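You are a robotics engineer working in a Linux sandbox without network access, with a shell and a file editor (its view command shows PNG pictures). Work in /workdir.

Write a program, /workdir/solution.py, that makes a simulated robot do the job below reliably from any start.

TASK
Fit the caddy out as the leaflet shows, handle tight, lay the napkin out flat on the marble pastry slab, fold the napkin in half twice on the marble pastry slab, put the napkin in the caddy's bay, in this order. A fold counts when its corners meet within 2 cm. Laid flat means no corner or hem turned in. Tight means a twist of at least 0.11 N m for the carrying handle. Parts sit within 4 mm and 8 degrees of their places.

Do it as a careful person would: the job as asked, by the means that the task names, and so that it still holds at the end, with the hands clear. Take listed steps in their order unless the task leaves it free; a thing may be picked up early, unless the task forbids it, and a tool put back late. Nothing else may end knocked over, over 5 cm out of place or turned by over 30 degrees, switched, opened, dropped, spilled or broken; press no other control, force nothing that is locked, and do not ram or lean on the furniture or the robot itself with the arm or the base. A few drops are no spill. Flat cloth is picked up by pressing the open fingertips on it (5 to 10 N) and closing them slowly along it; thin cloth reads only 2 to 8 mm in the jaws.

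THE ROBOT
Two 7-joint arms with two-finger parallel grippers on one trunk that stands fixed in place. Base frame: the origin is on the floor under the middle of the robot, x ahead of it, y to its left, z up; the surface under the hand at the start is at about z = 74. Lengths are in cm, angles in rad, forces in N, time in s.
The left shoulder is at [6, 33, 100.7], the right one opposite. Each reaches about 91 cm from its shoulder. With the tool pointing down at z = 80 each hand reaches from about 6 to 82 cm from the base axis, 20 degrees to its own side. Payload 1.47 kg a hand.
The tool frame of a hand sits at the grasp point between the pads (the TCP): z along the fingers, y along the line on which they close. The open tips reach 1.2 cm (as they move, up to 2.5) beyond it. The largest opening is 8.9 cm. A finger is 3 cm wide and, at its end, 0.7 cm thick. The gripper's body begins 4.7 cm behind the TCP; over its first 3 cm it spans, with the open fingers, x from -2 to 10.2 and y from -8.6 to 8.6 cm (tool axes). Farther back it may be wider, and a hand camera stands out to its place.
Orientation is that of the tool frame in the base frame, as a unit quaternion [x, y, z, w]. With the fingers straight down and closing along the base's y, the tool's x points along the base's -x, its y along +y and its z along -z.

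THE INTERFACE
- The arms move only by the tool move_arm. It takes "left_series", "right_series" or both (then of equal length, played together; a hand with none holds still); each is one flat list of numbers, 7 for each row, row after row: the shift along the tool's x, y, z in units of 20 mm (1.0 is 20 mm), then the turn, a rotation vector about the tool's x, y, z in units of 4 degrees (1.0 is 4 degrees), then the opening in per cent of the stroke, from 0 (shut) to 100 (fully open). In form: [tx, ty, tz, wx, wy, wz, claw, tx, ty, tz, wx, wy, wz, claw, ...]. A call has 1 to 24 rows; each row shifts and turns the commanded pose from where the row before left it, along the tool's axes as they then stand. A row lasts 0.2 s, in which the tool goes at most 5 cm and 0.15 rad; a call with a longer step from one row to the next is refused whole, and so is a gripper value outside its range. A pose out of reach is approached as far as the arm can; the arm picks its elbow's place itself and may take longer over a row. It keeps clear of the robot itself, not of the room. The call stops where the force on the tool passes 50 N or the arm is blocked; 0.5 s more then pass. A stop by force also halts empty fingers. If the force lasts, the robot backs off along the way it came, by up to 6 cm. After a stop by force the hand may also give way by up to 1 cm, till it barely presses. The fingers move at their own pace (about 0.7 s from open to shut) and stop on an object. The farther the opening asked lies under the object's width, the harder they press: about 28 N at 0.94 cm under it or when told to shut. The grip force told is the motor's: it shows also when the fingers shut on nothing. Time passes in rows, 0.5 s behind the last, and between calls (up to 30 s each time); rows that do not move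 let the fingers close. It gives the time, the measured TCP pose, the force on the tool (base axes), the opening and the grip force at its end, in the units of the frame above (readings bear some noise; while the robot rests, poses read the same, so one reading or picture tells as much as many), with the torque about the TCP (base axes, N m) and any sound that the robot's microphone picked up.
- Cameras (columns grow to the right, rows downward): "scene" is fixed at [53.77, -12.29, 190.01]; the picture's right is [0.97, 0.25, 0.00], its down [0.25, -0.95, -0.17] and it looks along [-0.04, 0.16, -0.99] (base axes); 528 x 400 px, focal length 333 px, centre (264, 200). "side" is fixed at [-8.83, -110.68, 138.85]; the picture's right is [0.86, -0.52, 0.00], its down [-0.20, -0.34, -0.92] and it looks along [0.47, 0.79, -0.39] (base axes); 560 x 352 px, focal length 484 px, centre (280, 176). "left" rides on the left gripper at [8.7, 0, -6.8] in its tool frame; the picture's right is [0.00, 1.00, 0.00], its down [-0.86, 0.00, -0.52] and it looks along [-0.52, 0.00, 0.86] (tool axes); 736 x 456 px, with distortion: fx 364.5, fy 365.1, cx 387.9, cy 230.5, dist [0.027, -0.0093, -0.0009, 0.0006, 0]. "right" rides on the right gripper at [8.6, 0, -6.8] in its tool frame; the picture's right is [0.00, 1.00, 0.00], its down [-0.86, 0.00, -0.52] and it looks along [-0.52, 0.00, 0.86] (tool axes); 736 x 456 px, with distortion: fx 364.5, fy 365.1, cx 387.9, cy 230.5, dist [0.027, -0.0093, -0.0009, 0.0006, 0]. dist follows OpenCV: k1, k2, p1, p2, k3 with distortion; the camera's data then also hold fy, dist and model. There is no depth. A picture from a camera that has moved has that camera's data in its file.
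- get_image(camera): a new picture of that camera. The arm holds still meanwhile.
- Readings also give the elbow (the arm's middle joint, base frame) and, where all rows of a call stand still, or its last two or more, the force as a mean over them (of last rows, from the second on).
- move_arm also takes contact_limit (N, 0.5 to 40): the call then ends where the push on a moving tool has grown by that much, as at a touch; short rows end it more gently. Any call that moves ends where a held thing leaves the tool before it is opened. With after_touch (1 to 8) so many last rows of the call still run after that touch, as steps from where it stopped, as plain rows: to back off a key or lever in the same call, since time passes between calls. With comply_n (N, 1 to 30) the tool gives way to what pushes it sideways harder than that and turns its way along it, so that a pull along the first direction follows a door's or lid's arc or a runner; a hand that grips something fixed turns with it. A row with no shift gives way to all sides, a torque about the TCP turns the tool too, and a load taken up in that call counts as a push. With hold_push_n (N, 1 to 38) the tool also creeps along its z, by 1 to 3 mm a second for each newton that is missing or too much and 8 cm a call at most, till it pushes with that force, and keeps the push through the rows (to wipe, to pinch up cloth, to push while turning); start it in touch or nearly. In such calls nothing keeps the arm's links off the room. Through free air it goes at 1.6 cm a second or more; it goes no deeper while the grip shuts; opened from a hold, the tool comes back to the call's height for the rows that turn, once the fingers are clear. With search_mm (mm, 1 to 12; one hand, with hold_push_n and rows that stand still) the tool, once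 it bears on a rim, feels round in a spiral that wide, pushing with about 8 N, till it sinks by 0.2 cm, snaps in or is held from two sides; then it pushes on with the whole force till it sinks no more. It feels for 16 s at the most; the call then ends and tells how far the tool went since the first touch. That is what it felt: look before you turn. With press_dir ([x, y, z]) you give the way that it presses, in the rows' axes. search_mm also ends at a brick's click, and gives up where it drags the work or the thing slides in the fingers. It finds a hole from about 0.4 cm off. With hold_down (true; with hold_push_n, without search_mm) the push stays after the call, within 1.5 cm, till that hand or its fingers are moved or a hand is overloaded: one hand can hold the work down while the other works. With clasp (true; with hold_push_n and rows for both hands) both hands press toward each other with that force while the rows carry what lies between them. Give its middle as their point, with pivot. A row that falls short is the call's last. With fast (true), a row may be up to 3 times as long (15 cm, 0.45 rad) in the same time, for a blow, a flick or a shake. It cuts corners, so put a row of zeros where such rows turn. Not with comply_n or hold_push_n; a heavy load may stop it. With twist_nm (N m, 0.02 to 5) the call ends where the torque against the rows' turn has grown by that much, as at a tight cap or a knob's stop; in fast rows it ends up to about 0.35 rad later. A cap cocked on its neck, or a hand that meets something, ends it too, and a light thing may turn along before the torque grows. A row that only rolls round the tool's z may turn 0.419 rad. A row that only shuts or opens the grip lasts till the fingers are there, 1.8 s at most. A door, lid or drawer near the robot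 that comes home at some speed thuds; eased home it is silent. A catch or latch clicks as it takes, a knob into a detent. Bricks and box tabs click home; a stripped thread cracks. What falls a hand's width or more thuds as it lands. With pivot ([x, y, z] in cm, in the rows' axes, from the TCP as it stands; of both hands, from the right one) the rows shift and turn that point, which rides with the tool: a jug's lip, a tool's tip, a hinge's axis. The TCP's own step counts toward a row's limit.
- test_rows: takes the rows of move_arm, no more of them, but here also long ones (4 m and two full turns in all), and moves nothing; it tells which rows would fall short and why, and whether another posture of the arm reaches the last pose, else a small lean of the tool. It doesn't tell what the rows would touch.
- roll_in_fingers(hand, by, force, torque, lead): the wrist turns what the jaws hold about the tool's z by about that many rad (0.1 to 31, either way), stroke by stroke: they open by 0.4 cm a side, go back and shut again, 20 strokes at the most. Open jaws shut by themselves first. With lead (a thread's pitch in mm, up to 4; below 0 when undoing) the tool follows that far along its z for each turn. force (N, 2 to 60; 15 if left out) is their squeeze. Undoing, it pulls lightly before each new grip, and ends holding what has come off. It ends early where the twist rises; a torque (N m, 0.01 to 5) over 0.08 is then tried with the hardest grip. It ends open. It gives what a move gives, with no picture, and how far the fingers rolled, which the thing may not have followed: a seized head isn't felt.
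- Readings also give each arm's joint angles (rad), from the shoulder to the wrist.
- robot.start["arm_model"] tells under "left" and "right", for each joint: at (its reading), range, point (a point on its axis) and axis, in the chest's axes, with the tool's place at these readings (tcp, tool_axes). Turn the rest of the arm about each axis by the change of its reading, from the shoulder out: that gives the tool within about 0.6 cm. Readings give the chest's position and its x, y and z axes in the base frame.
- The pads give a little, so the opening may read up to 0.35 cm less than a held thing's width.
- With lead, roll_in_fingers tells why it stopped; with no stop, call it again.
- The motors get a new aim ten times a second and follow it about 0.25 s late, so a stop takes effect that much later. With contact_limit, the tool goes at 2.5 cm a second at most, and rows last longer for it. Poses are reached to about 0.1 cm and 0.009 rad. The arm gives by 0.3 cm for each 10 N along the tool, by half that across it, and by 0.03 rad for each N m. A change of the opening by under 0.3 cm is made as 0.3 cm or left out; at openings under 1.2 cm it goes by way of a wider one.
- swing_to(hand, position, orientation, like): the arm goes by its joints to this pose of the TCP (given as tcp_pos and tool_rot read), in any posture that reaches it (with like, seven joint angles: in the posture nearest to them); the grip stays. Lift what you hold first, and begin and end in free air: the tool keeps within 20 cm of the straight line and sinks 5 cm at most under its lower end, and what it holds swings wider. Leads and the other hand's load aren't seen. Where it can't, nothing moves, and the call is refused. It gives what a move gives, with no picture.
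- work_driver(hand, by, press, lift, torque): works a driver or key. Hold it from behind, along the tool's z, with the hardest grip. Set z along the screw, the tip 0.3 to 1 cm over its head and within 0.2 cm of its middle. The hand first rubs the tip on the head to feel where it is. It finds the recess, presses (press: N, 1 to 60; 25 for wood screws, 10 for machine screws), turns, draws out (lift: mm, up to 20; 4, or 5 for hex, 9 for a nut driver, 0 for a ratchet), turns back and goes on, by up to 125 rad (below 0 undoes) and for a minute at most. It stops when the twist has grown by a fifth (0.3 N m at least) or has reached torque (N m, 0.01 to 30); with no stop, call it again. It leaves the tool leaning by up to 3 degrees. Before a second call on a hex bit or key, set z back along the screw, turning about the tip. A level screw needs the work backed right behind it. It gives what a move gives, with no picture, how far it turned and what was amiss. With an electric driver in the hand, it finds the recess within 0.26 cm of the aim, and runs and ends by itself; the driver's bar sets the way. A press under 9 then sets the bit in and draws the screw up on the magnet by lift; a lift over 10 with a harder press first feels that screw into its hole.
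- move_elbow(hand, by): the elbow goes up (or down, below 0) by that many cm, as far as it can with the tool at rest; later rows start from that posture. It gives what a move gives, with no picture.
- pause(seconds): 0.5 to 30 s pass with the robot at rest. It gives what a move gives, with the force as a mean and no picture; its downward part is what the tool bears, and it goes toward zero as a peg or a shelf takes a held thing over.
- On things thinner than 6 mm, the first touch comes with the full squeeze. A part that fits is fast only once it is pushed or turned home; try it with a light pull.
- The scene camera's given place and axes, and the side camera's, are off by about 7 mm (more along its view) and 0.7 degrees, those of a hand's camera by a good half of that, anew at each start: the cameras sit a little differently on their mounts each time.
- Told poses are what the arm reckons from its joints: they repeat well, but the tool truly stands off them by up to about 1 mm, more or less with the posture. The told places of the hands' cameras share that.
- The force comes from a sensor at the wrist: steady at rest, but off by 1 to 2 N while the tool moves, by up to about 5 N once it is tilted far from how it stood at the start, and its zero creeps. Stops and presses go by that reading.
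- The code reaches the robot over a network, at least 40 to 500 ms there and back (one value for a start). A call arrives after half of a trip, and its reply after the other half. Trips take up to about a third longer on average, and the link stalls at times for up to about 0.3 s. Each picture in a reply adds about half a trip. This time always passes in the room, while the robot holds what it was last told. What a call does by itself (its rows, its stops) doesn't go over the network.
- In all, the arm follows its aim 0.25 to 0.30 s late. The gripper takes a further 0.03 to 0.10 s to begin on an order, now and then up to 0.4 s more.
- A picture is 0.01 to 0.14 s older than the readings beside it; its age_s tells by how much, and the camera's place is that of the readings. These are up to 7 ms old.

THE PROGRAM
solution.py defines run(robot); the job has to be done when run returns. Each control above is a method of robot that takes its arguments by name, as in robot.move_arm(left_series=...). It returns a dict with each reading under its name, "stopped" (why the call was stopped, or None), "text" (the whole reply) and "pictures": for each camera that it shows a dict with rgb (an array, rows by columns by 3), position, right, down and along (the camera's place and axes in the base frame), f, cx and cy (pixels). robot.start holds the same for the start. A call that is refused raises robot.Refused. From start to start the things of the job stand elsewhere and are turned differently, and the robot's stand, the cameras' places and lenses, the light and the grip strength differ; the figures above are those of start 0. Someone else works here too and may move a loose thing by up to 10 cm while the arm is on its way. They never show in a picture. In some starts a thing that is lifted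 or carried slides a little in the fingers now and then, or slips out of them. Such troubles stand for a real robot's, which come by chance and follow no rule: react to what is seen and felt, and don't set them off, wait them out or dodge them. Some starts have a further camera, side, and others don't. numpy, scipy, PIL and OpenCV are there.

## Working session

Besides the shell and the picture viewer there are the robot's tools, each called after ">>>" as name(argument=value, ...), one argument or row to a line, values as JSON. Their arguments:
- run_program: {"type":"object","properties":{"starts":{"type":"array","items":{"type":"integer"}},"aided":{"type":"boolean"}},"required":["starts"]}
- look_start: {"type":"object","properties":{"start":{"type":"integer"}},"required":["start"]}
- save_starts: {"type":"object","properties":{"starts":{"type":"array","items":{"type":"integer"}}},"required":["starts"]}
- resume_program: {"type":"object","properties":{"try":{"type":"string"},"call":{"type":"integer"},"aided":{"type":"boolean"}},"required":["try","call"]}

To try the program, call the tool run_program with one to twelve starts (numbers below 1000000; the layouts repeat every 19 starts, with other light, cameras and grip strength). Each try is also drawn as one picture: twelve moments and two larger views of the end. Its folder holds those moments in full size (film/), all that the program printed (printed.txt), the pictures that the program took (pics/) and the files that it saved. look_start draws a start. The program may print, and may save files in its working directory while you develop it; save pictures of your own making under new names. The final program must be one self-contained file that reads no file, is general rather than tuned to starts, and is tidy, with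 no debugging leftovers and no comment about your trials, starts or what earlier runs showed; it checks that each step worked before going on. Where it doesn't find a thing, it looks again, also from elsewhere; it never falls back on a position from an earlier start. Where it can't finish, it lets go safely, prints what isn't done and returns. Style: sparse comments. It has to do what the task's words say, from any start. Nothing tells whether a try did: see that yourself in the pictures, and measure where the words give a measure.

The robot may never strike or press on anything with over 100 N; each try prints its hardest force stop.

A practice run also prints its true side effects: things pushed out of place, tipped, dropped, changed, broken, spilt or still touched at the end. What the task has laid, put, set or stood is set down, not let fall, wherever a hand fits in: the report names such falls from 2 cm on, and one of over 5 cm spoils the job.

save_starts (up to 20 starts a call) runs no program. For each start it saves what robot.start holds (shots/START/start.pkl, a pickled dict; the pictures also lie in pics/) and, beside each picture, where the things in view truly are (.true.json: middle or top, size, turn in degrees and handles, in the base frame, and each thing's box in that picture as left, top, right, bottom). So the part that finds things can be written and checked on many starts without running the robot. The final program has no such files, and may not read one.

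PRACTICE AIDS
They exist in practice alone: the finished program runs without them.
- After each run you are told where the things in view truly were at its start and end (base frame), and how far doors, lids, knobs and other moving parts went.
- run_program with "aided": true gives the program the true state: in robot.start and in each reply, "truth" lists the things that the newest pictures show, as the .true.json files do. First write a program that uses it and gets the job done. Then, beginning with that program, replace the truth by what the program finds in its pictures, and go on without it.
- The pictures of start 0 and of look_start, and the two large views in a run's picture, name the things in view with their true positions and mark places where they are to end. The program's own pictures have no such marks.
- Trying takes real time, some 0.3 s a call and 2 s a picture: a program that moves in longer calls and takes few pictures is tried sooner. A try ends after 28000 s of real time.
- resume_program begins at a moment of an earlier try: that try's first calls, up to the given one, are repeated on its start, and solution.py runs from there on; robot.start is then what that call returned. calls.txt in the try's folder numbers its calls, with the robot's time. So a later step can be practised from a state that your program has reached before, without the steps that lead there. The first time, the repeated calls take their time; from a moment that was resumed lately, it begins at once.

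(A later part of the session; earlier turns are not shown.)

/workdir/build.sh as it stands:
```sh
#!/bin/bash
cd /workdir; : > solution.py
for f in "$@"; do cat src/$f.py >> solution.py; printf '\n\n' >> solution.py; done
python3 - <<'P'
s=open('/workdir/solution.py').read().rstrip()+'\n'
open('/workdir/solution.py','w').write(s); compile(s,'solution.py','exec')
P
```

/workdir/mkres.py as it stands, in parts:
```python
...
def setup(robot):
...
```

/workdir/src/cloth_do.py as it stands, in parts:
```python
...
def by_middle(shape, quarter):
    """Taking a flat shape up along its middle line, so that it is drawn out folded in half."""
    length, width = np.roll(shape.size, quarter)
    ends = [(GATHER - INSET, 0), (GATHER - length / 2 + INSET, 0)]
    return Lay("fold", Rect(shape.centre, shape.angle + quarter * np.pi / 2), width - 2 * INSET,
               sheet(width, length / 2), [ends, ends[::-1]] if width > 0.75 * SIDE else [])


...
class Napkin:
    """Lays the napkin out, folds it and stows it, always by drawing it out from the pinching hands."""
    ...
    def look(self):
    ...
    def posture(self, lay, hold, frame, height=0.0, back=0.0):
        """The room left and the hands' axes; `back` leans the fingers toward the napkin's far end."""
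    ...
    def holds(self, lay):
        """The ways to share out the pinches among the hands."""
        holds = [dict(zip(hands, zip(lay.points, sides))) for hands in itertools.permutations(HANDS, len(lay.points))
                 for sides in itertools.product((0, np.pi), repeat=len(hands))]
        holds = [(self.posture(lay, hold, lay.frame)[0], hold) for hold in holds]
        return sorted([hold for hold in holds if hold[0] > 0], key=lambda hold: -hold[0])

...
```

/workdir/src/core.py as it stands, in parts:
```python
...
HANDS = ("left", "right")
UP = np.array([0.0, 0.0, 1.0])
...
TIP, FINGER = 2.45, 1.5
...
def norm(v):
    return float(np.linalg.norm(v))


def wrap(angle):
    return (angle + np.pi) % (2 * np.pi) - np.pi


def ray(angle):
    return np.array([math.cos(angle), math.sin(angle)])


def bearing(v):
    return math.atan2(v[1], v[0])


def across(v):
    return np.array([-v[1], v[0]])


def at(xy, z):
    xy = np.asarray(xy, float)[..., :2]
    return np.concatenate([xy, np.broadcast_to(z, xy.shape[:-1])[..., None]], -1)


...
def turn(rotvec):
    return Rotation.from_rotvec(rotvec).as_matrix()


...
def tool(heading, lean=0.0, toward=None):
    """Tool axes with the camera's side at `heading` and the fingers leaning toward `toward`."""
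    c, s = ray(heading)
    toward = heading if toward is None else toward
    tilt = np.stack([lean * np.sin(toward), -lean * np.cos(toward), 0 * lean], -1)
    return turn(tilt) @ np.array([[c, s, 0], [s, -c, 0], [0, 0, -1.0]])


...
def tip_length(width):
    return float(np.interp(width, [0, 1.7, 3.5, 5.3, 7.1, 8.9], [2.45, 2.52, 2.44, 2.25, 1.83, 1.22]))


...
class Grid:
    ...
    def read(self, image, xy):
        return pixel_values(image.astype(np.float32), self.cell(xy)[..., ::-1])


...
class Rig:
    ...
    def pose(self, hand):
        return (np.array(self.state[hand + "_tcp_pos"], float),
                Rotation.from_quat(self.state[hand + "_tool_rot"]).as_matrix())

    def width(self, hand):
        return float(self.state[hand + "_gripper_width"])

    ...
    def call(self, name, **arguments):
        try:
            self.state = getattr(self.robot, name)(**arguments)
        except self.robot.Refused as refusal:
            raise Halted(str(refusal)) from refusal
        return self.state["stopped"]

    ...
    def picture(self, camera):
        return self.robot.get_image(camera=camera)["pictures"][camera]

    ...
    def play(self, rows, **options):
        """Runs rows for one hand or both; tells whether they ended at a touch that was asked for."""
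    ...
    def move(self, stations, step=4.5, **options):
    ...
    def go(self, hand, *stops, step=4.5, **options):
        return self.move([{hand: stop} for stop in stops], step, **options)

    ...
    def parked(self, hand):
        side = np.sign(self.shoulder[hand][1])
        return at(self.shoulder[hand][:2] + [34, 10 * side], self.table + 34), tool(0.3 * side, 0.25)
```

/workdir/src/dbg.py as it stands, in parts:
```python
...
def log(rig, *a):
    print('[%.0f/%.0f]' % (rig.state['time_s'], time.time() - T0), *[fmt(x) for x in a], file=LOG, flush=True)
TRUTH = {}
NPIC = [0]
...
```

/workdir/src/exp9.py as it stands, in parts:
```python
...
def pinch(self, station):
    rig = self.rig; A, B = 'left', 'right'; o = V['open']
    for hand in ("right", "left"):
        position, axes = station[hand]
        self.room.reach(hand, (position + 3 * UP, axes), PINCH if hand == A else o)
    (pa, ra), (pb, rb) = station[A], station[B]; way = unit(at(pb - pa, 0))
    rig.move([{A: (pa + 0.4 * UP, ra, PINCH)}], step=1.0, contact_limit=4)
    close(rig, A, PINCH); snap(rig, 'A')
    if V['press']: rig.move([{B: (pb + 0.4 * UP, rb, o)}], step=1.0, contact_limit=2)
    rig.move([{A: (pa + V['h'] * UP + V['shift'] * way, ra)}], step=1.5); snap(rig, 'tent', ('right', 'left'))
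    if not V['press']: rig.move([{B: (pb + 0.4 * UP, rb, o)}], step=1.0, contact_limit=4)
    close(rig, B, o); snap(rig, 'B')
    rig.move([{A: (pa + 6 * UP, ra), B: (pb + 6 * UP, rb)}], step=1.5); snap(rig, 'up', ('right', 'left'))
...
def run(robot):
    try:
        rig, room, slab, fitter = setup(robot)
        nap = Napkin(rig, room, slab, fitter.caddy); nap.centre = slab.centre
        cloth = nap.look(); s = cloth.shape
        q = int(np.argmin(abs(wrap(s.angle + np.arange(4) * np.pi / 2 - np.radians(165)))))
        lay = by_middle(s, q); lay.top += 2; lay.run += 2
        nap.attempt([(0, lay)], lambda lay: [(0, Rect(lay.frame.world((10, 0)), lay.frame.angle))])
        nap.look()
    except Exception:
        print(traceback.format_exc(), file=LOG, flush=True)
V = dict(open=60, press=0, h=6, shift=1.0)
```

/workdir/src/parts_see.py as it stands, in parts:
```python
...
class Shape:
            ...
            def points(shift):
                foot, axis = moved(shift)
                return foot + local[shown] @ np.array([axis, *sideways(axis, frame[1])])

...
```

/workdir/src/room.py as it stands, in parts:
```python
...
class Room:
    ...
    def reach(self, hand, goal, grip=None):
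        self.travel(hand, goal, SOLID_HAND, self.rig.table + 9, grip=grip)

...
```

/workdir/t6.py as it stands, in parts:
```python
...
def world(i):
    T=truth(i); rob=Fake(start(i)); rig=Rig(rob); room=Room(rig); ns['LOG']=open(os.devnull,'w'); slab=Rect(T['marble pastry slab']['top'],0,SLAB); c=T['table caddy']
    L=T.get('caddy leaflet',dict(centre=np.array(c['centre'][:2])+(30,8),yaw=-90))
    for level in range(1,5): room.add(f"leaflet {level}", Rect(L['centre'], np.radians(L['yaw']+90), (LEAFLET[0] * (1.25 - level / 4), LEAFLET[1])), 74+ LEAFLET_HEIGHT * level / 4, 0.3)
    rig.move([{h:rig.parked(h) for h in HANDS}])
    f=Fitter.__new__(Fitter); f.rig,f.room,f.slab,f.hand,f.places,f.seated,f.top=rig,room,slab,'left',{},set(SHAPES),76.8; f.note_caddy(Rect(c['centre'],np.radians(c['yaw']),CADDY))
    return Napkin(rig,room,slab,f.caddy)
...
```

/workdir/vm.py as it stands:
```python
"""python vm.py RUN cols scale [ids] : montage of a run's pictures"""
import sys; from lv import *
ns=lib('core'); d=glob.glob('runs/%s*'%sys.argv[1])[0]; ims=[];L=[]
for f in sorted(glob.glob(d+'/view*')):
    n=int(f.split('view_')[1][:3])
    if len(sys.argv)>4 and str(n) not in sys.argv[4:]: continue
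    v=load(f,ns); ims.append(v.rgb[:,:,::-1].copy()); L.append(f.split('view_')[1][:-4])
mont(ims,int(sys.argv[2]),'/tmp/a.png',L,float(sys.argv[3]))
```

View /tmp/a.png

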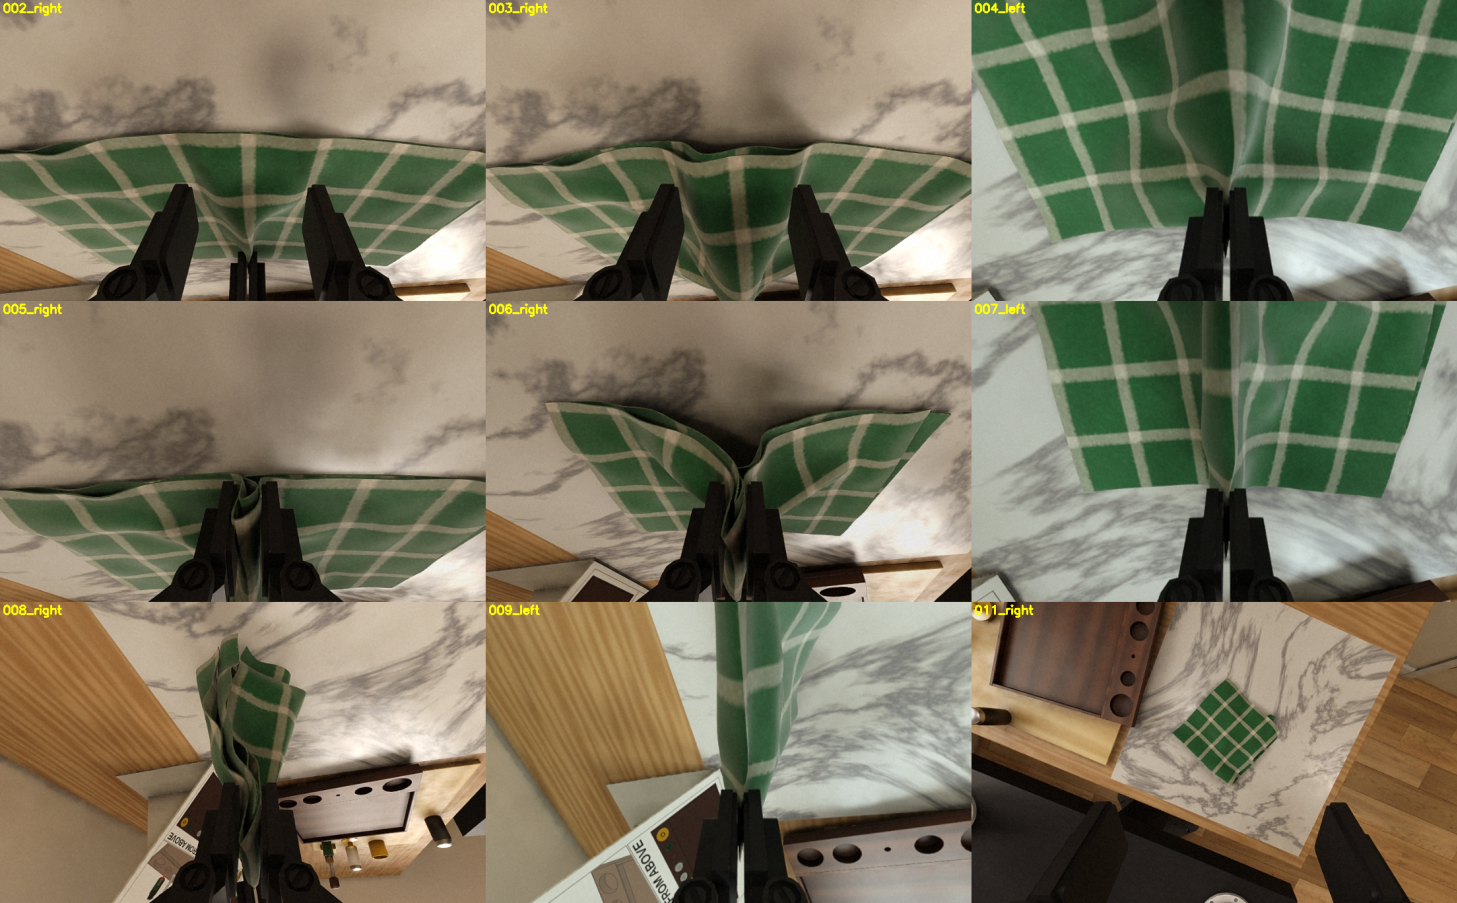

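```bash
cd /workdir && python - <<'E'
import re
s=open('src/exp9.py').read()
s=s.replace("lay.top += 2; lay.run += 2","lay.top += 2; lay.run += 2; lay.points[0, 1] -= V['inset']")
s=s.replace("    rig.move([{A: (pa + V['h']","    if V['h']: rig.move([{A: (pa + V['h']")
s=re.sub(r"V = dict.*","V = dict(open=45, press=0, h=0, shift=0, inset=1.0)",s)
open('src/exp9.py','w').write(s)
E
./build.sh core survey room parts_see parts_do cloth_see cloth_do dbg dbgc res exp9
```

```text
(no output)
```

>>> resume_program(
  try="012_start57",
  call=136,
  aided=true,
)

```text
start 57: the program ran to its end; ended at 446 s after 28 calls; force stops 0; side effects: none; picture: runs/017_start57/film.png
truly, at the start (base frame, cm): table caddy middle [49.7, 17.4, 75.9], turned -173.0 degrees; salt shaker middle [47.1, 45.4, 78.3], turned 26.0 degrees; pepper shaker middle [29.7, 27.0, 78.3], turned -6.0 degrees; toothpick holder middle [54.3, 36.6, 78.1], turned -55.0 degrees; mustard pot middle [40.3, 42.1, 77.1], turned 21.0 degrees; mustard pot lid middle [48.0, 36.5, 76.3], turned -90.0 degrees; carrying handle middle [54.0, 42.7, 81.1], turned -90.0 degrees; napkin middle [59.7, -26.4, 75.8], its own corners [[60.0, -35.2, 74.1], [51.9, -27.5, 74.2], [65.6, -15.0, 74.1], [74.9, -27.7, 74.1]], 31% lying open; marble pastry slab top [49.5, -19.5, 74.0], turned 90.0 degrees; caddy's bay top [49.3, 20.3, 75.6], turned -173.0 degrees; small maple board middle [43.5, 25.5, 74.5], turned -90.0 degrees; handle block middle [54.0, 42.7, 75.8], turned -90.0 degrees; caddy leaflet middle [80.1, 14.1, 87.3], turned -89.0 degrees
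truly, at the end (base frame, cm): table caddy middle [49.7, 17.4, 75.9], turned -173.0 degrees; salt shaker middle [47.1, 45.4, 78.3], turned 26.0 degrees; pepper shaker middle [29.7, 27.0, 78.3], turned -6.0 degrees; toothpick holder middle [54.3, 36.6, 78.1], turned -55.0 degrees; mustard pot middle [40.3, 42.1, 77.1], turned 21.0 degrees; mustard pot lid middle [48.0, 36.5, 76.3], turned -90.0 degrees; carrying handle middle [54.0, 42.7, 81.1], turned -90.0 degrees; napkin middle [46.3, -15.9, 74.5], its own corners [[51.9, -25.6, 74.2], [48.4, -25.2, 74.1], [52.9, -25.2, 74.1], [52.8, -24.9, 74.2]], 26% lying open; marble pastry slab top [49.5, -19.5, 74.0], turned 90.0 degrees; caddy's bay top [49.4, 20.3, 75.6], turned -173.0 degrees; handle block middle [54.0, 42.7, 75.8], turned -90.0 degrees; small maple board middle [43.5, 25.5, 74.5], turned -90.0 degrees
```

```bash
cd /workdir && cat runs/017_start57/log.txt | cut -c1-200 | tail -n +3; sed -i 's/^V = dict.*/V = dict(open=45, press=0, h=2.5, shift=0, inset=0.5)/' src/exp9.py; ./build.sh core survey room parts_see parts_do cloth_see cloth_do dbg dbgc res exp9
```

```text
[407/52] A 2 [0.28, 3.96] gaps [0.5, 0.8, 32.1, 32.7, 32.8, 33.4] [[63.6, -27.7, 74.1], [32.1, -19.1, 74.3], [31.5, -18.6, 74.3], [63.1, -27.5, 74.1]]
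[419/126] B 3 [0.28, 0.72] gaps [0.4, 0.9, 28.9, 29.2, 29.8, 30.1] [[61.7, -28.7, 74.1], [33.5, -21.0, 74.2], [32.7, -20.5, 74.2], [61.4, -28.5, 74.1]]
[421/146] up 5 [0.28, 0.2] gaps [0.5, 1.7, 24.1, 24.5, 25.6, 26.1] [[59.4, -27.8, 74.2], [35.7, -21.5, 74.2], [34.3, -20.6, 74.2], [59.0, -27.5, 74.1]]
[428/195] hang 7 [0.28, 0.2] gaps [1.9, 2.2, 2.3, 2.5, 2.7, 3.8] [[59.8, -27.7, 78.1], [57.4, -27.2, 77.9], [57.8, -25.5, 75.8], [59.3, -26.1, 77.3]]
[432/230] laid 8 [0.28, 0.2] gaps [0.3, 1.0, 1.1, 3.7, 4.5, 4.6] [[52.0, -25.7, 74.2], [48.3, -25.2, 74.1], [52.9, -25.3, 74.1], [52.8, -25.0, 74.2]]
[445/260] LOOK 9 open 0.26 top 76.7 gaps [0.3, 1.1, 1.1, 3.5, 4.4, 4.5] z [74.2, 74.1, 74.1, 74.2] err [-5.07, 9.67] area 0.26 size [16.62, 16.86] sides [16.18, 15.86, 16.52, 16.8] flaws [0.82, 0.68] 
```

>>> resume_program(
  try="012_start57",
  call=136,
  aided=true,
)

```text
start 57: the program ran to its end; ended at 442 s after 31 calls; force stops 0; side effects: none; picture: runs/018_start57/film.png
truly, at the start (base frame, cm): table caddy middle [49.7, 17.4, 75.9], turned -173.0 degrees; salt shaker middle [47.1, 45.4, 78.3], turned 26.0 degrees; pepper shaker middle [29.7, 27.0, 78.3], turned -6.0 degrees; toothpick holder middle [54.3, 36.6, 78.1], turned -55.0 degrees; mustard pot middle [40.3, 42.1, 77.1], turned 21.0 degrees; mustard pot lid middle [48.0, 36.5, 76.3], turned -90.0 degrees; carrying handle middle [54.0, 42.7, 81.1], turned -90.0 degrees; napkin middle [59.7, -26.4, 75.8], its own corners [[60.0, -35.2, 74.1], [51.9, -27.5, 74.2], [65.6, -15.0, 74.1], [74.9, -27.7, 74.1]], 31% lying open; marble pastry slab top [49.5, -19.5, 74.0], turned 90.0 degrees; caddy's bay top [49.3, 20.3, 75.6], turned -173.0 degrees; small maple board middle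 [43.5, 25.5, 74.5], turned -90.0 degrees; handle block middle [54.0, 42.7, 75.8], turned -90.0 degrees; caddy leaflet middle [80.1, 14.1, 87.3], turned -89.0 degrees
truly, at the end (base frame, cm): table caddy middle [49.7, 17.4, 75.9], turned -173.0 degrees; salt shaker middle [47.1, 45.4, 78.3], turned 26.0 degrees; pepper shaker middle [29.7, 27.0, 78.3], turned -6.0 degrees; toothpick holder middle [54.3, 36.6, 78.1], turned -55.0 degrees; mustard pot middle [40.3, 42.1, 77.1], turned 21.0 degrees; mustard pot lid middle [48.0, 36.5, 76.3], turned -90.0 degrees; carrying handle middle [54.0, 42.7, 81.1], turned -90.0 degrees; napkin middle [47.5, -13.6, 75.1], its own corners [[51.2, -25.9, 74.1], [46.0, -22.0, 74.5], [56.8, -20.1, 74.4], [60.6, -11.9, 74.1]], 32% lying open; marble pastry slab top [49.5, -19.5, 74.0], turned 90.0 degrees; caddy's bay top [49.4, 20.3, 75.6], turned -173.0 degrees; handle block middle [54.0, 42.7, 75.8], turned -90.0 degrees; small maple board middle [43.5, 25.5, 74.5], turned -90.0 degrees
```

```bash
cd /workdir && cat runs/018_start57/log.txt | cut -c1-200 | tail -n +3; python vm.py 017 3 0.66 4 6 9; cp /tmp/a.png /tmp/b.png; python vm.py 018 3 0.66 6 8 11; python -c "
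import cv2,numpy as np; cv2.imwrite('/tmp/a.png',np.vstack([cv2.imread('/tmp/b.png'),cv2.imread('/tmp/a.png')]))"
```

```text
[407/58] A 2 [0.24, 3.96] gaps [0.5, 0.6, 31.6, 32.1, 32.1, 32.7] [[63.7, -27.2, 74.1], [32.6, -19.3, 74.3], [32.1, -18.9, 74.2], [63.2, -27.0, 74.1]]
[408/75] tent 4 [0.24, 3.96] gaps [0.5, 0.7, 31.3, 31.9, 32.0, 32.6] [[63.8, -26.3, 74.1], [32.7, -19.3, 74.3], [32.1, -18.9, 74.2], [63.3, -26.1, 74.1]]
[416/123] B 5 [0.24, 0.2] gaps [1.6, 3.8, 27.3, 28.7, 29.7, 31.1] [[60.2, -28.3, 74.1], [33.9, -21.1, 74.1], [32.7, -20.1, 74.1], [63.2, -26.0, 74.1]]
[419/151] up 7 [0.24, 0.2] gaps [2.1, 3.3, 25.3, 27.2, 27.3, 29.1] [[60.1, -27.3, 74.1], [35.6, -20.9, 74.1], [33.8, -19.9, 74.2], [62.5, -25.0, 74.1]]
[425/196] hang 9 [0.24, 0.2] gaps [3.2, 6.5, 7.5, 8.3, 11.6, 13.3] [[59.5, -27.1, 78.3], [58.9, -24.3, 79.8], [57.0, -21.3, 74.3], [62.2, -14.8, 74.1]]
[429/226] laid 10 [0.28, 0.2] gaps [6.8, 8.4, 8.9, 11.2, 17.0, 17.8] [[51.1, -26.3, 74.1], [45.9, -22.0, 74.7], [57.0, -20.3, 74.4], [60.8, -12.3, 74.1]]
[442/251] LOOK 11 open 0.32 top 77.5 gaps [6.5, 8.1, 9.0, 11.0, 16.9, 17.8] z [74.1, 74.5, 74.4, 74.1] err [-5.82, 5.8] area 0.32 size [19.95, 18.54] sides [14.96, 17.67, 19.39, 15.8] flaws [3.65, 3.8
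```

View /tmp/a.png

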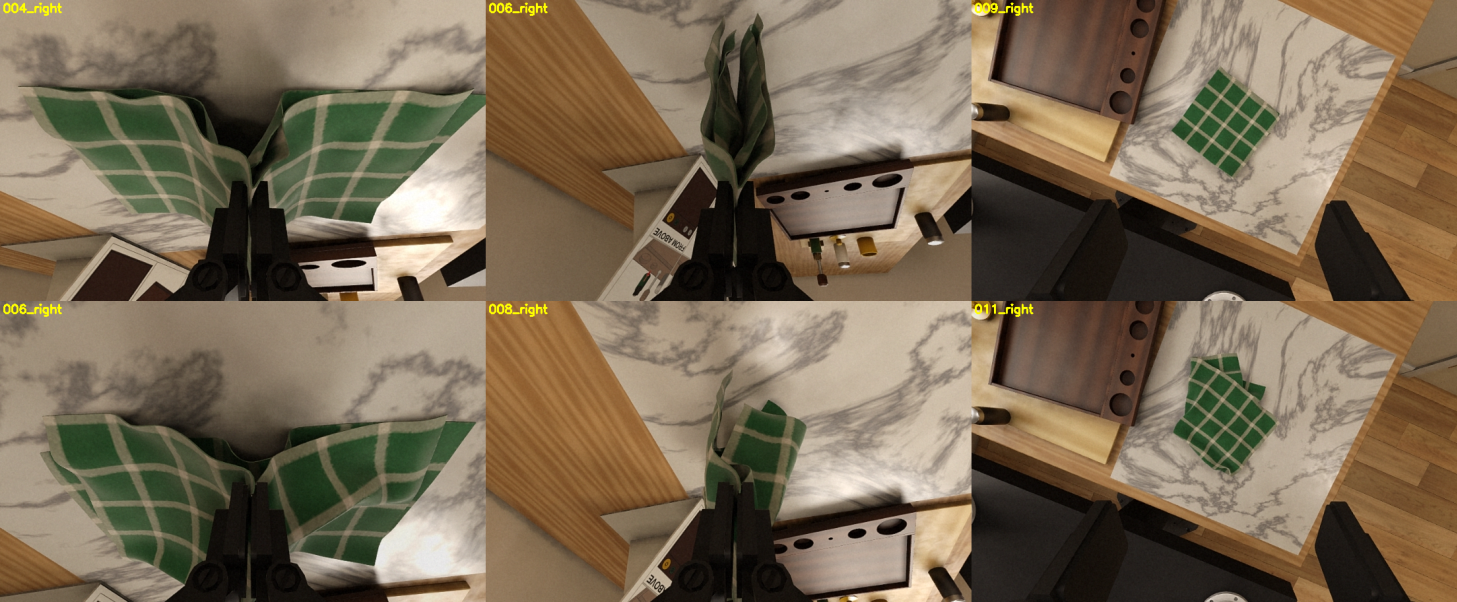

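```bash
cd /workdir && cat > src/exp10.py <<'E'
def run(robot):
    try:
        rig, room, slab, fitter = setup(robot)
        nap = Napkin(rig, room, slab, fitter.caddy); nap.centre = slab.centre
        cloth = nap.look(); s = cloth.shape
        k = int(np.argmin(s.size)); out = s.axes[k] * np.sign(s.axes[k] @ ray(np.radians(255))); along = across(out)
        for u, inset, opening, force, rows in TESTS:
            p = s.centre + u * along + (s.size[k] / 2 - inset) * out
            axes = tool(bearing(out)); pos = at(p, rig.table + TIP); low = at(p, rig.table + tip_length(opening * .089))
            if rig.pose('right')[0][2] > 90: room.reach('right', (pos + 3 * UP, axes), opening)
            else: rig.go('right', (pos + 4 * UP, axes, opening))
            rig.move([{'right': (low + 0.3 * UP, axes, opening)}], step=1.0, contact_limit=4)
            try:
                rig.picture('right'); q0 = np.array(TRUTH['napkin']['own_corners'])
                for grips in ([opening] * 4, [*np.linspace(opening, 0, rows), 0, 0]):
                    rig.play({'right': [[0] * 6 + [g] for g in grips]}, hold_push_n=force)
                w = [rig.width('right')]
                rig.go('right', (pos + 3.5 * UP, axes, 0)); w.append(rig.width('right'))
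                rig.picture('right'); q = np.array(TRUTH['napkin']['own_corners'])
                log(rig, NPIC[0], (u, inset, opening, force, rows), w, 'moved', (q - q0)[:, :2] @ along)
                rig.move([{'right': (pos + 0.3 * UP, axes, 0)}], step=1.0, contact_limit=2)
                rig.play({'right': [[0] * 6 + [g] for g in np.linspace(0, opening, 10)]}, hold_push_n=3)
            except Slipped: log(rig, 'slipped')
            rig.go('right', (pos + 5 * UP, axes, opening))
        nap.look()
    except Exception:
        print(traceback.format_exc(), file=LOG, flush=True)
TESTS = [(0, 2.5, 100, 8, 20), (-9, 2.5, 75, 8, 14), (9, 2.5, 75, 20, 14), (0, 5, 60, 30, 10), (-9, 2.5, 60, 3, 10), (9, 2.5, 60, 8, 2)]
E
./build.sh core survey room parts_see parts_do cloth_see cloth_do dbg dbgc res exp10
```

```text
(no output)
```

>>> resume_program(
  try="012_start57",
  call=136,
  aided=true,
)

```text
start 57: the program ran to its end; ended at 613 s after 62 calls; force stops 0; side effects: none; picture: runs/019_start57/film.png
truly, at the start (base frame, cm): table caddy middle [49.7, 17.4, 75.9], turned -173.0 degrees; salt shaker middle [47.1, 45.4, 78.3], turned 26.0 degrees; pepper shaker middle [29.7, 27.0, 78.3], turned -6.0 degrees; toothpick holder middle [54.3, 36.6, 78.1], turned -55.0 degrees; mustard pot middle [40.3, 42.1, 77.1], turned 21.0 degrees; mustard pot lid middle [48.0, 36.5, 76.3], turned -90.0 degrees; carrying handle middle [54.0, 42.7, 81.1], turned -90.0 degrees; napkin middle [59.7, -26.4, 75.8], its own corners [[60.0, -35.2, 74.1], [51.9, -27.5, 74.2], [65.6, -15.0, 74.1], [74.9, -27.7, 74.1]], 31% lying open; marble pastry slab top [49.5, -19.5, 74.0], turned 90.0 degrees; caddy's bay top [49.3, 20.3, 75.6], turned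 -173.0 degrees; small maple board middle [43.5, 25.5, 74.5], turned -90.0 degrees; handle block middle [54.0, 42.7, 75.8], turned -90.0 degrees; caddy leaflet middle [80.1, 14.1, 87.3], turned -89.0 degrees
truly, at the end (base frame, cm): table caddy middle [49.7, 17.4, 75.9], turned -173.0 degrees; salt shaker middle [47.1, 45.4, 78.3], turned 26.0 degrees; pepper shaker middle [29.7, 27.0, 78.3], turned -6.0 degrees; toothpick holder middle [54.3, 36.6, 78.1], turned -55.0 degrees; mustard pot middle [40.3, 42.1, 77.1], turned 21.0 degrees; mustard pot lid middle [48.0, 36.5, 76.3], turned -90.0 degrees; carrying handle middle [54.0, 42.7, 81.1], turned -90.0 degrees; napkin middle [49.1, -19.9, 74.5], its own corners [[59.4, -31.3, 74.1], [34.4, -21.6, 74.2], [33.8, -24.4, 74.5], [59.0, -30.9, 74.1]], 44% lying open; marble pastry slab top [49.5, -19.5, 74.0], turned 90.0 degrees; caddy's bay top [49.4, 20.3, 75.6], turned -173.0 degrees; handle block middle [54.0, 42.7, 75.8], turned -90.0 degrees; small maple board middle [43.5, 25.5, 74.5], turned -90.0 degrees
```

```bash
cd /workdir && cat runs/019_start57/log.txt | cut -c1-200 | tail -n +2; python vm.py 019 3 0.66 3 5 7 9 11 13
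```

```text
[406/58] 3 [0, 2.5, 100, 8, 20] [0.32, 0.32] moved [-5.77, 3.95, 3.03, -5.41]
[432/168] 5 [-9, 2.5, 75, 8, 14] [0.4, 0.4] moved [-0.57, 3.59, 4.62, -0.45]
[509/527]   ! stopped in row 2 (right hand): the held thing left the tool; the commanded pose is now the measured one
[509/527] slipped
[564/767]   ! stopped in row 2 (right hand): the held thing left the tool; the commanded pose is now the measured one
[564/767] slipped
[578/816] 9 [-9, 2.5, 60, 3, 10] [0.32, 0.32] moved [0.0, 1.3, 1.9, 0.0]
[598/900] 11 [9, 2.5, 60, 8, 2] [1.2, 1.2] moved [-3.75, 0.0, 0.0, -3.97]
[612/948] LOOK 12 open 0.44 top 76.8 gaps [0.6, 2.9, 26.0, 26.3, 26.5, 26.8] z [74.1, 74.2, 74.5, 74.1] err [2.54, 7.91] area 0.44 size [16.38, 29.88] sides [26.62, 15.21, 32.35, 15.3] flaws [1.61, 1.
```

View /tmp/a.png

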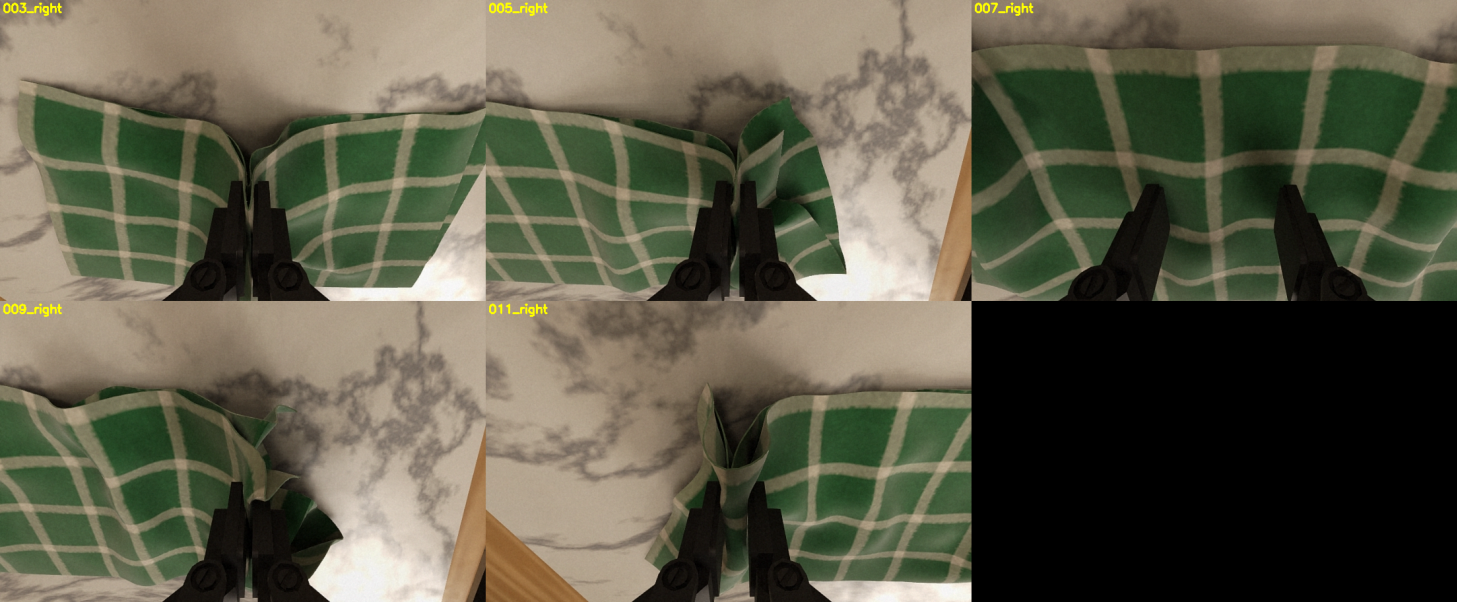

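```bash
cd /workdir
cat > src/exp9.py <<'E'
def snap(rig, tag, cams=('right',)):
    for c in cams: rig.picture(c)
    n = TRUTH['napkin']; q = np.array(n['own_corners'])
    log(rig, tag, NPIC[0], [rig.width(h) for h in HANDS], 'gaps', np.round(sorted(norm(a - b) for a, b in itertools.combinations(q, 2)), 1), q.tolist())
def pinch(self, station, o):
    rig = self.rig
    for hand in ("right", "left"):
        position, axes = station.get(hand, rig.parked(hand))
        self.room.reach(hand, (position + 3 * UP, axes), o)
    drop = (TIP - tip_length(o * .089) - 0.3)
    rig.move([{hand: (p + drop * r[:, 2], r, o) for hand, (p, r) in station.items()}], step=1.0, contact_limit=4)
    for grips in ([o] * 4, [*np.linspace(o, 0, int(o / 6)), 0, 0]):
        rig.play({hand: [[0] * 6 + [g] for g in grips] for hand in station}, hold_push_n=8)
def sweep(self, station, angle, goal, hang, drag, h=3.0, on=4.0, floor=74.0, spin=0.0, lift=0):
    """station: the pinch poses; goal: where the middle of the hold ends."""
    rig = self.rig; mid = np.mean([p + TIP * r[:, 2] for p, r in station.values()], 0); R = turn(spin * UP)
    def st(xy, z, g=0, share=1): 
        R = turn(share * spin * UP)
        return {hand: (at(xy, z) + R @ (p - mid), R @ r, g) for hand, (p, r) in station.items()}
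    d = ray(angle); run = hang + drag + 4
    start = goal - run * d
    rig.move([st(mid[:2], mid[2] + hang + 3 + lift, 0, 0), st(start, floor + hang + 3 + lift), st(start, floor + hang + 2)]); rig.call('pause', seconds=1.0); snap(rig, 'hang', list(station)[:1])
    rig.move([st(start + 6 * d, floor + hang - 2), st(goal - 6 * d, floor + h + 1.5), st(goal, floor + h)], step=3); snap(rig, 'laid', list(station)[:1])
    rig.move([st(goal, floor + h, 25) | {'rows': 3}, st(goal + on * d, floor + h + 5, 25)], step=2)
def run(robot):
    try:
        rig, room, slab, fitter = setup(robot)
        nap = Napkin(rig, room, slab, fitter.caddy); nap.centre = slab.centre
        cloth = nap.look(); s = cloth.shape
        q = int(np.argmin(abs(wrap(s.angle + np.arange(4) * np.pi / 2 - np.radians(165)))))
        lay = by_middle(s, q)
        if V['one']: lay.points = np.array([(0, V['one'])])
        lay.ridge = np.pi / 2
        hold = nap.holds(lay)[0][1]; axes = nap.posture(lay, hold, lay.frame)[1]
        station = {hand: (at(lay.frame.world(hold[hand][0]), rig.table) - TIP * axes[hand][:, 2], axes[hand]) for hand in hold}
        pinch(nap, station, V['open']); snap(rig, 'pinched', list(station)[:1])
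        sweep(nap, station, lay.frame.angle, lay.frame.world((10, 0)), 16.5 - V['open'] * 0.0445, 8)
        nap.look()
    except Exception:
        print(traceback.format_exc(), file=LOG, flush=True)
V = dict(open=80, one=0)
E
./build.sh core survey room parts_see parts_do cloth_see cloth_do dbg dbgc res exp9
```

```text
(no output)
```

>>> resume_program(
  try="012_start57",
  call=136,
  aided=true,
)

```text
start 57: the program ran to its end; ended at 412 s after 11 calls; force stops 0; side effects: supper napkin is still touched; picture: runs/020_start57/film.png
truly, at the start (base frame, cm): table caddy middle [49.7, 17.4, 75.9], turned -173.0 degrees; salt shaker middle [47.1, 45.4, 78.3], turned 26.0 degrees; pepper shaker middle [29.7, 27.0, 78.3], turned -6.0 degrees; toothpick holder middle [54.3, 36.6, 78.1], turned -55.0 degrees; mustard pot middle [40.3, 42.1, 77.1], turned 21.0 degrees; mustard pot lid middle [48.0, 36.5, 76.3], turned -90.0 degrees; carrying handle middle [54.0, 42.7, 81.1], turned -90.0 degrees; napkin middle [59.7, -26.4, 75.8], its own corners [[60.0, -35.2, 74.1], [51.9, -27.5, 74.2], [65.6, -15.0, 74.1], [74.9, -27.7, 74.1]], 31% lying open; marble pastry slab top [49.5, -19.5, 74.0], turned 90.0 degrees; caddy's bay top [49.3, 20.3, 75.6], turned -173.0 degrees; small maple board middle [43.5, 25.5, 74.5], turned -90.0 degrees; handle block middle [54.0, 42.7, 75.8], turned -90.0 degrees; caddy leaflet middle [80.1, 14.1, 87.3], turned -89.0 degrees
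truly, at the end (base frame, cm): table caddy middle [49.7, 17.4, 75.9], turned -173.0 degrees; salt shaker middle [47.1, 45.4, 78.3], turned 26.0 degrees; pepper shaker middle [29.7, 27.0, 78.3], turned -6.0 degrees; toothpick holder middle [54.3, 36.6, 78.1], turned -55.0 degrees; mustard pot middle [40.3, 42.1, 77.1], turned 21.0 degrees; mustard pot lid middle [48.0, 36.5, 76.3], turned -90.0 degrees; carrying handle middle [54.0, 42.7, 81.1], turned -90.0 degrees; napkin middle [58.5, -19.3, 83.5], its own corners [[58.2, -27.2, 76.4], [57.6, -25.3, 76.1], [55.7, -23.2, 74.1], [57.0, -26.4, 76.2]], 7% lying open; marble pastry slab top [49.5, -19.5, 74.0], turned 90.0 degrees; caddy's bay top [49.4, 20.3, 75.6], turned -173.0 degrees; caddy leaflet middle [80.1, 14.1, 87.3], turned -89.0 degrees; small maple board middle [43.5, 25.5, 74.5], turned -90.0 degrees
```

```bash
cd /workdir && cat runs/020_start57/log.txt | cut -c1-200 | tail -n +2; sed -i 's/^V = dict.*/V = dict(open=90, one=0.01)/' src/exp9.py; ./build.sh core survey room parts_see parts_do cloth_see cloth_do dbg dbgc res exp9
```

```text
[409/75] pinched 2 [0.32, 0.28] gaps [0.4, 1.9, 25.8, 26.0, 27.6, 27.8] [[60.1, -28.3, 74.1], [35.0, -21.4, 74.1], [33.5, -20.3, 74.2], [60.0, -27.9, 74.1]]
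[412/100]   ! left hand out of reach, approached as far as the arm can: row 7 (row 7: the arm is stretched; short by 2.6 cm and 0.0 rad)
Traceback (most recent call last):
  File "solution.py", line 2008, in run
    sweep(nap, station, lay.frame.angle, lay.frame.world((10, 0)), 16.5 - V['open'] * 0.0445, 8)
    ~~~~~^^^^^^^^^^^^^^^^^^^^^^^^^^^^^^^^^^^^^^^^^^^^^^^^^^^^^^^^^^^^^^^^^^^^^^^^^^^^^^^^^^^^^^^
  File "solution.py", line 1993, in sweep
    rig.move([st(mid[:2], mid[2] + hang + 3 + lift, 0, 0), st(start, floor + hang + 3 + lift), st(start, floor + hang + 2)]); rig.call('pause', seconds=1.0); snap(rig, 'hang', list(station)[:1])
    ~~~~~~~~^^^^^^^^^^^^^^^^^^^^^^^^^^^^^^^^^^^^^^^^^^^^^^^^^^^^^^^^^^^^^^^^^^^^^^^^^^^^^^^^^^^^^^^^^^^^^^^^^^^^^^^^^^^^^^^^
  File "solution.py", line 398, in move
    raise Halted("a pose is out of reach")
<run_path>.Halted: a pose is out of reach
```

>>> resume_program(
  try="012_start57",
  call=136,
  aided=true,
)

```text
start 57: the program ran to its end; ended at 409 s after 11 calls; force stops 0; side effects: supper napkin is still touched; picture: runs/021_start57/film.png
truly, at the start (base frame, cm): table caddy middle [49.7, 17.4, 75.9], turned -173.0 degrees; salt shaker middle [47.1, 45.4, 78.3], turned 26.0 degrees; pepper shaker middle [29.7, 27.0, 78.3], turned -6.0 degrees; toothpick holder middle [54.3, 36.6, 78.1], turned -55.0 degrees; mustard pot middle [40.3, 42.1, 77.1], turned 21.0 degrees; mustard pot lid middle [48.0, 36.5, 76.3], turned -90.0 degrees; carrying handle middle [54.0, 42.7, 81.1], turned -90.0 degrees; napkin middle [59.7, -26.4, 75.8], its own corners [[60.0, -35.2, 74.1], [51.9, -27.5, 74.2], [65.6, -15.0, 74.1], [74.9, -27.7, 74.1]], 31% lying open; marble pastry slab top [49.5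, -19.5, 74.0], turned 90.0 degrees; caddy's bay top [49.3, 20.3, 75.6], turned -173.0 degrees; small maple board middle [43.5, 25.5, 74.5], turned -90.0 degrees; handle block middle [54.0, 42.7, 75.8], turned -90.0 degrees; caddy leaflet middle [80.1, 14.1, 87.3], turned -89.0 degrees
truly, at the end (base frame, cm): table caddy middle [49.7, 17.4, 75.9], turned -173.0 degrees; salt shaker middle [47.1, 45.4, 78.3], turned 26.0 degrees; pepper shaker middle [29.7, 27.0, 78.3], turned -6.0 degrees; toothpick holder middle [54.3, 36.6, 78.1], turned -55.0 degrees; mustard pot middle [40.3, 42.1, 77.1], turned 21.0 degrees; mustard pot lid middle [48.0, 36.5, 76.3], turned -90.0 degrees; carrying handle middle [54.0, 42.7, 81.1], turned -90.0 degrees; napkin middle [55.0, -18.1, 82.1], its own corners [[53.9, -25.6, 75.5], [52.3, -23.1, 74.2], [50.5, -24.4, 74.3], [53.8, -24.7, 75.1]], 9% lying open; marble pastry slab top [49.5, -19.5, 74.0], turned 90.0 degrees; caddy's bay top [49.4, 20.3, 75.6], turned -173.0 degrees; caddy leaflet middle [80.1, 14.1, 87.3], turned -89.0 degrees
```

```bash
cd /workdir && cat runs/021_start57/log.txt | cut -c1-200 | tail -n +2; python vm.py 020 4 0.5 2 3 4 5; cp /tmp/a.png /tmp/b.png; python vm.py 021 4 0.5 2 3 4 5; python -c "
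import cv2,numpy as np; cv2.imwrite('/tmp/a.png',np.vstack([cv2.imread('/tmp/b.png'),cv2.imread('/tmp/a.png')]))"
```

```text
[406/65] pinched 2 [1.32, 8.0] gaps [0.4, 1.0, 26.6, 26.9, 27.6, 27.9] [[60.8, -28.4, 74.1], [34.8, -21.6, 74.6], [33.9, -21.1, 74.6], [60.6, -28.1, 74.1]]
[409/76]   ! left hand out of reach, approached as far as the arm can: row 6 (row 6: the arm is stretched; short by 2.0 cm and 0.0 rad)
Traceback (most recent call last):
  File "solution.py", line 2008, in run
    sweep(nap, station, lay.frame.angle, lay.frame.world((10, 0)), 16.5 - V['open'] * 0.0445, 8)
    ~~~~~^^^^^^^^^^^^^^^^^^^^^^^^^^^^^^^^^^^^^^^^^^^^^^^^^^^^^^^^^^^^^^^^^^^^^^^^^^^^^^^^^^^^^^^
  File "solution.py", line 1993, in sweep
    rig.move([st(mid[:2], mid[2] + hang + 3 + lift, 0, 0), st(start, floor + hang + 3 + lift), st(start, floor + hang + 2)]); rig.call('pause', seconds=1.0); snap(rig, 'hang', list(station)[:1])
    ~~~~~~~~^^^^^^^^^^^^^^^^^^^^^^^^^^^^^^^^^^^^^^^^^^^^^^^^^^^^^^^^^^^^^^^^^^^^^^^^^^^^^^^^^^^^^^^^^^^^^^^^^^^^^^^^^^^^^^^^
  File "solution.py", line 398, in move
    raise Halted("a pose is out of reach")
<run_path>.Halted: a pose is out of reach
```

View /tmp/a.png

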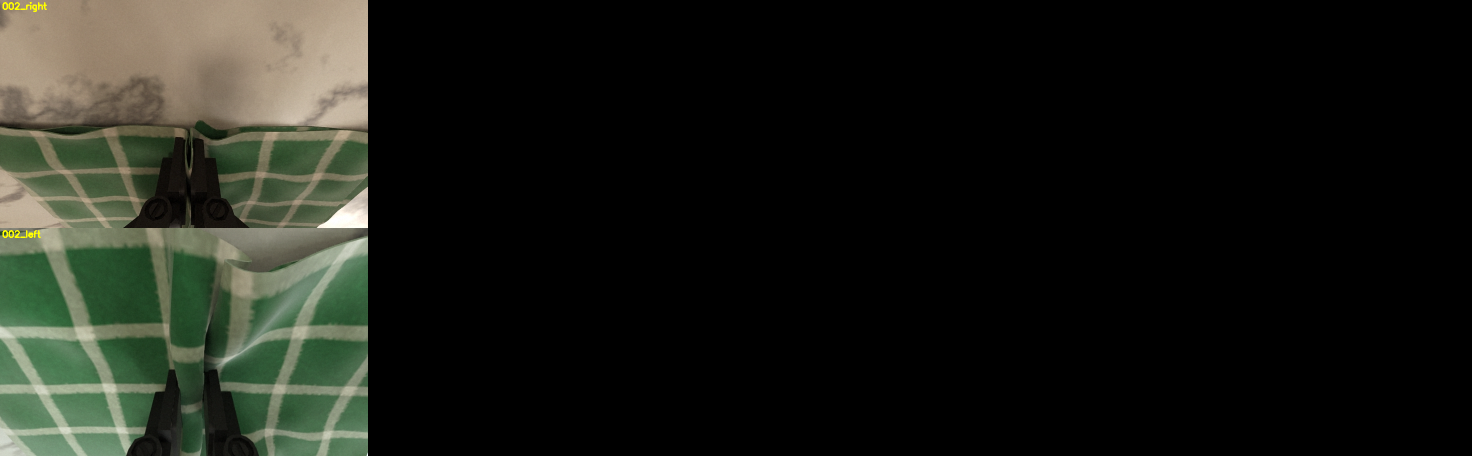

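```bash
cd /workdir && sed -i 's/lay.frame.world((10, 0))/lay.frame.world((19, 0))/' src/exp9.py; ./build.sh core survey room parts_see parts_do cloth_see cloth_do dbg dbgc res exp9
```

```text
(no output)
```

>>> resume_program(
  try="012_start57",
  call=136,
  aided=true,
)

```text
start 57: the program ran to its end; ended at 424 s after 20 calls; force stops 0; side effects: none; picture: runs/022_start57/film.png
truly, at the start (base frame, cm): table caddy middle [49.7, 17.4, 75.9], turned -173.0 degrees; salt shaker middle [47.1, 45.4, 78.3], turned 26.0 degrees; pepper shaker middle [29.7, 27.0, 78.3], turned -6.0 degrees; toothpick holder middle [54.3, 36.6, 78.1], turned -55.0 degrees; mustard pot middle [40.3, 42.1, 77.1], turned 21.0 degrees; mustard pot lid middle [48.0, 36.5, 76.3], turned -90.0 degrees; carrying handle middle [54.0, 42.7, 81.1], turned -90.0 degrees; napkin middle [59.7, -26.4, 75.8], its own corners [[60.0, -35.2, 74.1], [51.9, -27.5, 74.2], [65.6, -15.0, 74.1], [74.9, -27.7, 74.1]], 31% lying open; marble pastry slab top [49.5, -19.5, 74.0], turned 90.0 degrees; caddy's bay top [49.3, 20.3, 75.6], turned -173.0 degrees; small maple board middle [43.5, 25.5, 74.5], turned -90.0 degrees; handle block middle [54.0, 42.7, 75.8], turned -90.0 degrees; caddy leaflet middle [80.1, 14.1, 87.3], turned -89.0 degrees
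truly, at the end (base frame, cm): table caddy middle [49.7, 17.4, 75.9], turned -173.0 degrees; salt shaker middle [47.1, 45.4, 78.3], turned 26.0 degrees; pepper shaker middle [29.7, 27.0, 78.3], turned -6.0 degrees; toothpick holder middle [54.3, 36.6, 78.1], turned -55.0 degrees; mustard pot middle [40.3, 42.1, 77.1], turned 21.0 degrees; mustard pot lid middle [48.0, 36.5, 76.3], turned -90.0 degrees; carrying handle middle [54.0, 42.7, 81.1], turned -90.0 degrees; napkin middle [36.1, -12.7, 75.0], its own corners [[40.7, -22.7, 74.1], [38.0, -15.3, 74.1], [41.9, -20.8, 74.1], [41.2, -22.1, 74.1]], 25% lying open; marble pastry slab top [49.5, -19.5, 74.0], turned 90.0 degrees; caddy's bay top [49.4, 20.3, 75.6], turned -173.0 degrees; handle block middle [54.0, 42.7, 75.8], turned -90.0 degrees; small maple board middle [43.5, 25.5, 74.5], turned -90.0 degrees
```

```bash
cd /workdir && cat runs/022_start57/log.txt | cut -c1-200 | tail -n +2; sed -i 's/^V = dict.*/V = dict(open=80, one=0)/' src/exp9.py; ./build.sh core survey room parts_see parts_do cloth_see cloth_do dbg dbgc res exp9
```

```text
[405/58] pinched 2 [1.16, 8.0] gaps [0.2, 1.2, 27.7, 27.9, 28.8, 29.0] [[60.7, -28.3, 74.1], [34.2, -19.7, 74.4], [33.2, -19.1, 74.3], [60.6, -28.1, 74.1]]
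[410/84] hang 3 [0.4, 8.0] gaps [1.2, 3.2, 4.5, 4.9, 5.2, 5.2] [[51.7, -24.9, 75.1], [50.5, -19.9, 74.2], [47.8, -21.6, 74.3], [52.0, -24.1, 74.2]]
[413/110] laid 4 [0.4, 8.0] gaps [0.7, 1.5, 2.2, 6.7, 7.5, 7.9] [[40.7, -22.7, 74.1], [38.0, -15.3, 74.1], [41.9, -20.8, 74.1], [41.1, -22.1, 74.1]]
[424/131] LOOK 5 open 0.25 top 77.1 gaps [0.8, 1.5, 2.2, 6.7, 7.5, 7.9] z [74.1, 74.1, 74.1, 74.1] err [-4.3, 7.61] area 0.26 size [16.7, 17.12] sides [16.79, 14.48, 15.58, 16.08] flaws [1.18, 1.48] c
```

>>> resume_program(
  try="012_start57",
  call=136,
  aided=true,
)

```text
start 57: the program ran to its end; ended at 433 s after 20 calls; force stops 0; side effects: none; picture: runs/023_start57/film.png
truly, at the start (base frame, cm): table caddy middle [49.7, 17.4, 75.9], turned -173.0 degrees; salt shaker middle [47.1, 45.4, 78.3], turned 26.0 degrees; pepper shaker middle [29.7, 27.0, 78.3], turned -6.0 degrees; toothpick holder middle [54.3, 36.6, 78.1], turned -55.0 degrees; mustard pot middle [40.3, 42.1, 77.1], turned 21.0 degrees; mustard pot lid middle [48.0, 36.5, 76.3], turned -90.0 degrees; carrying handle middle [54.0, 42.7, 81.1], turned -90.0 degrees; napkin middle [59.7, -26.4, 75.8], its own corners [[60.0, -35.2, 74.1], [51.9, -27.5, 74.2], [65.6, -15.0, 74.1], [74.9, -27.7, 74.1]], 31% lying open; marble pastry slab top [49.5, -19.5, 74.0], turned 90.0 degrees; caddy's bay top [49.3, 20.3, 75.6], turned -173.0 degrees; small maple board middle [43.5, 25.5, 74.5], turned -90.0 degrees; handle block middle [54.0, 42.7, 75.8], turned -90.0 degrees; caddy leaflet middle [80.1, 14.1, 87.3], turned -89.0 degrees
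truly, at the end (base frame, cm): table caddy middle [49.7, 17.4, 75.9], turned -173.0 degrees; salt shaker middle [47.1, 45.4, 78.3], turned 26.0 degrees; pepper shaker middle [29.7, 27.0, 78.3], turned -6.0 degrees; toothpick holder middle [54.3, 36.6, 78.1], turned -55.0 degrees; mustard pot middle [40.3, 42.1, 77.1], turned 21.0 degrees; mustard pot lid middle [48.0, 36.5, 76.3], turned -90.0 degrees; carrying handle middle [54.0, 42.7, 81.1], turned -90.0 degrees; napkin middle [35.4, -13.0, 74.5], its own corners [[40.7, -22.9, 74.2], [38.9, -22.2, 74.1], [43.8, -20.5, 74.1], [40.8, -22.8, 74.1]], 26% lying open; marble pastry slab top [49.5, -19.5, 74.0], turned 90.0 degrees; caddy's bay top [49.4, 20.3, 75.6], turned -173.0 degrees; handle block middle [54.0, 42.7, 75.8], turned -90.0 degrees; small maple board middle [43.5, 25.5, 74.5], turned -90.0 degrees
```

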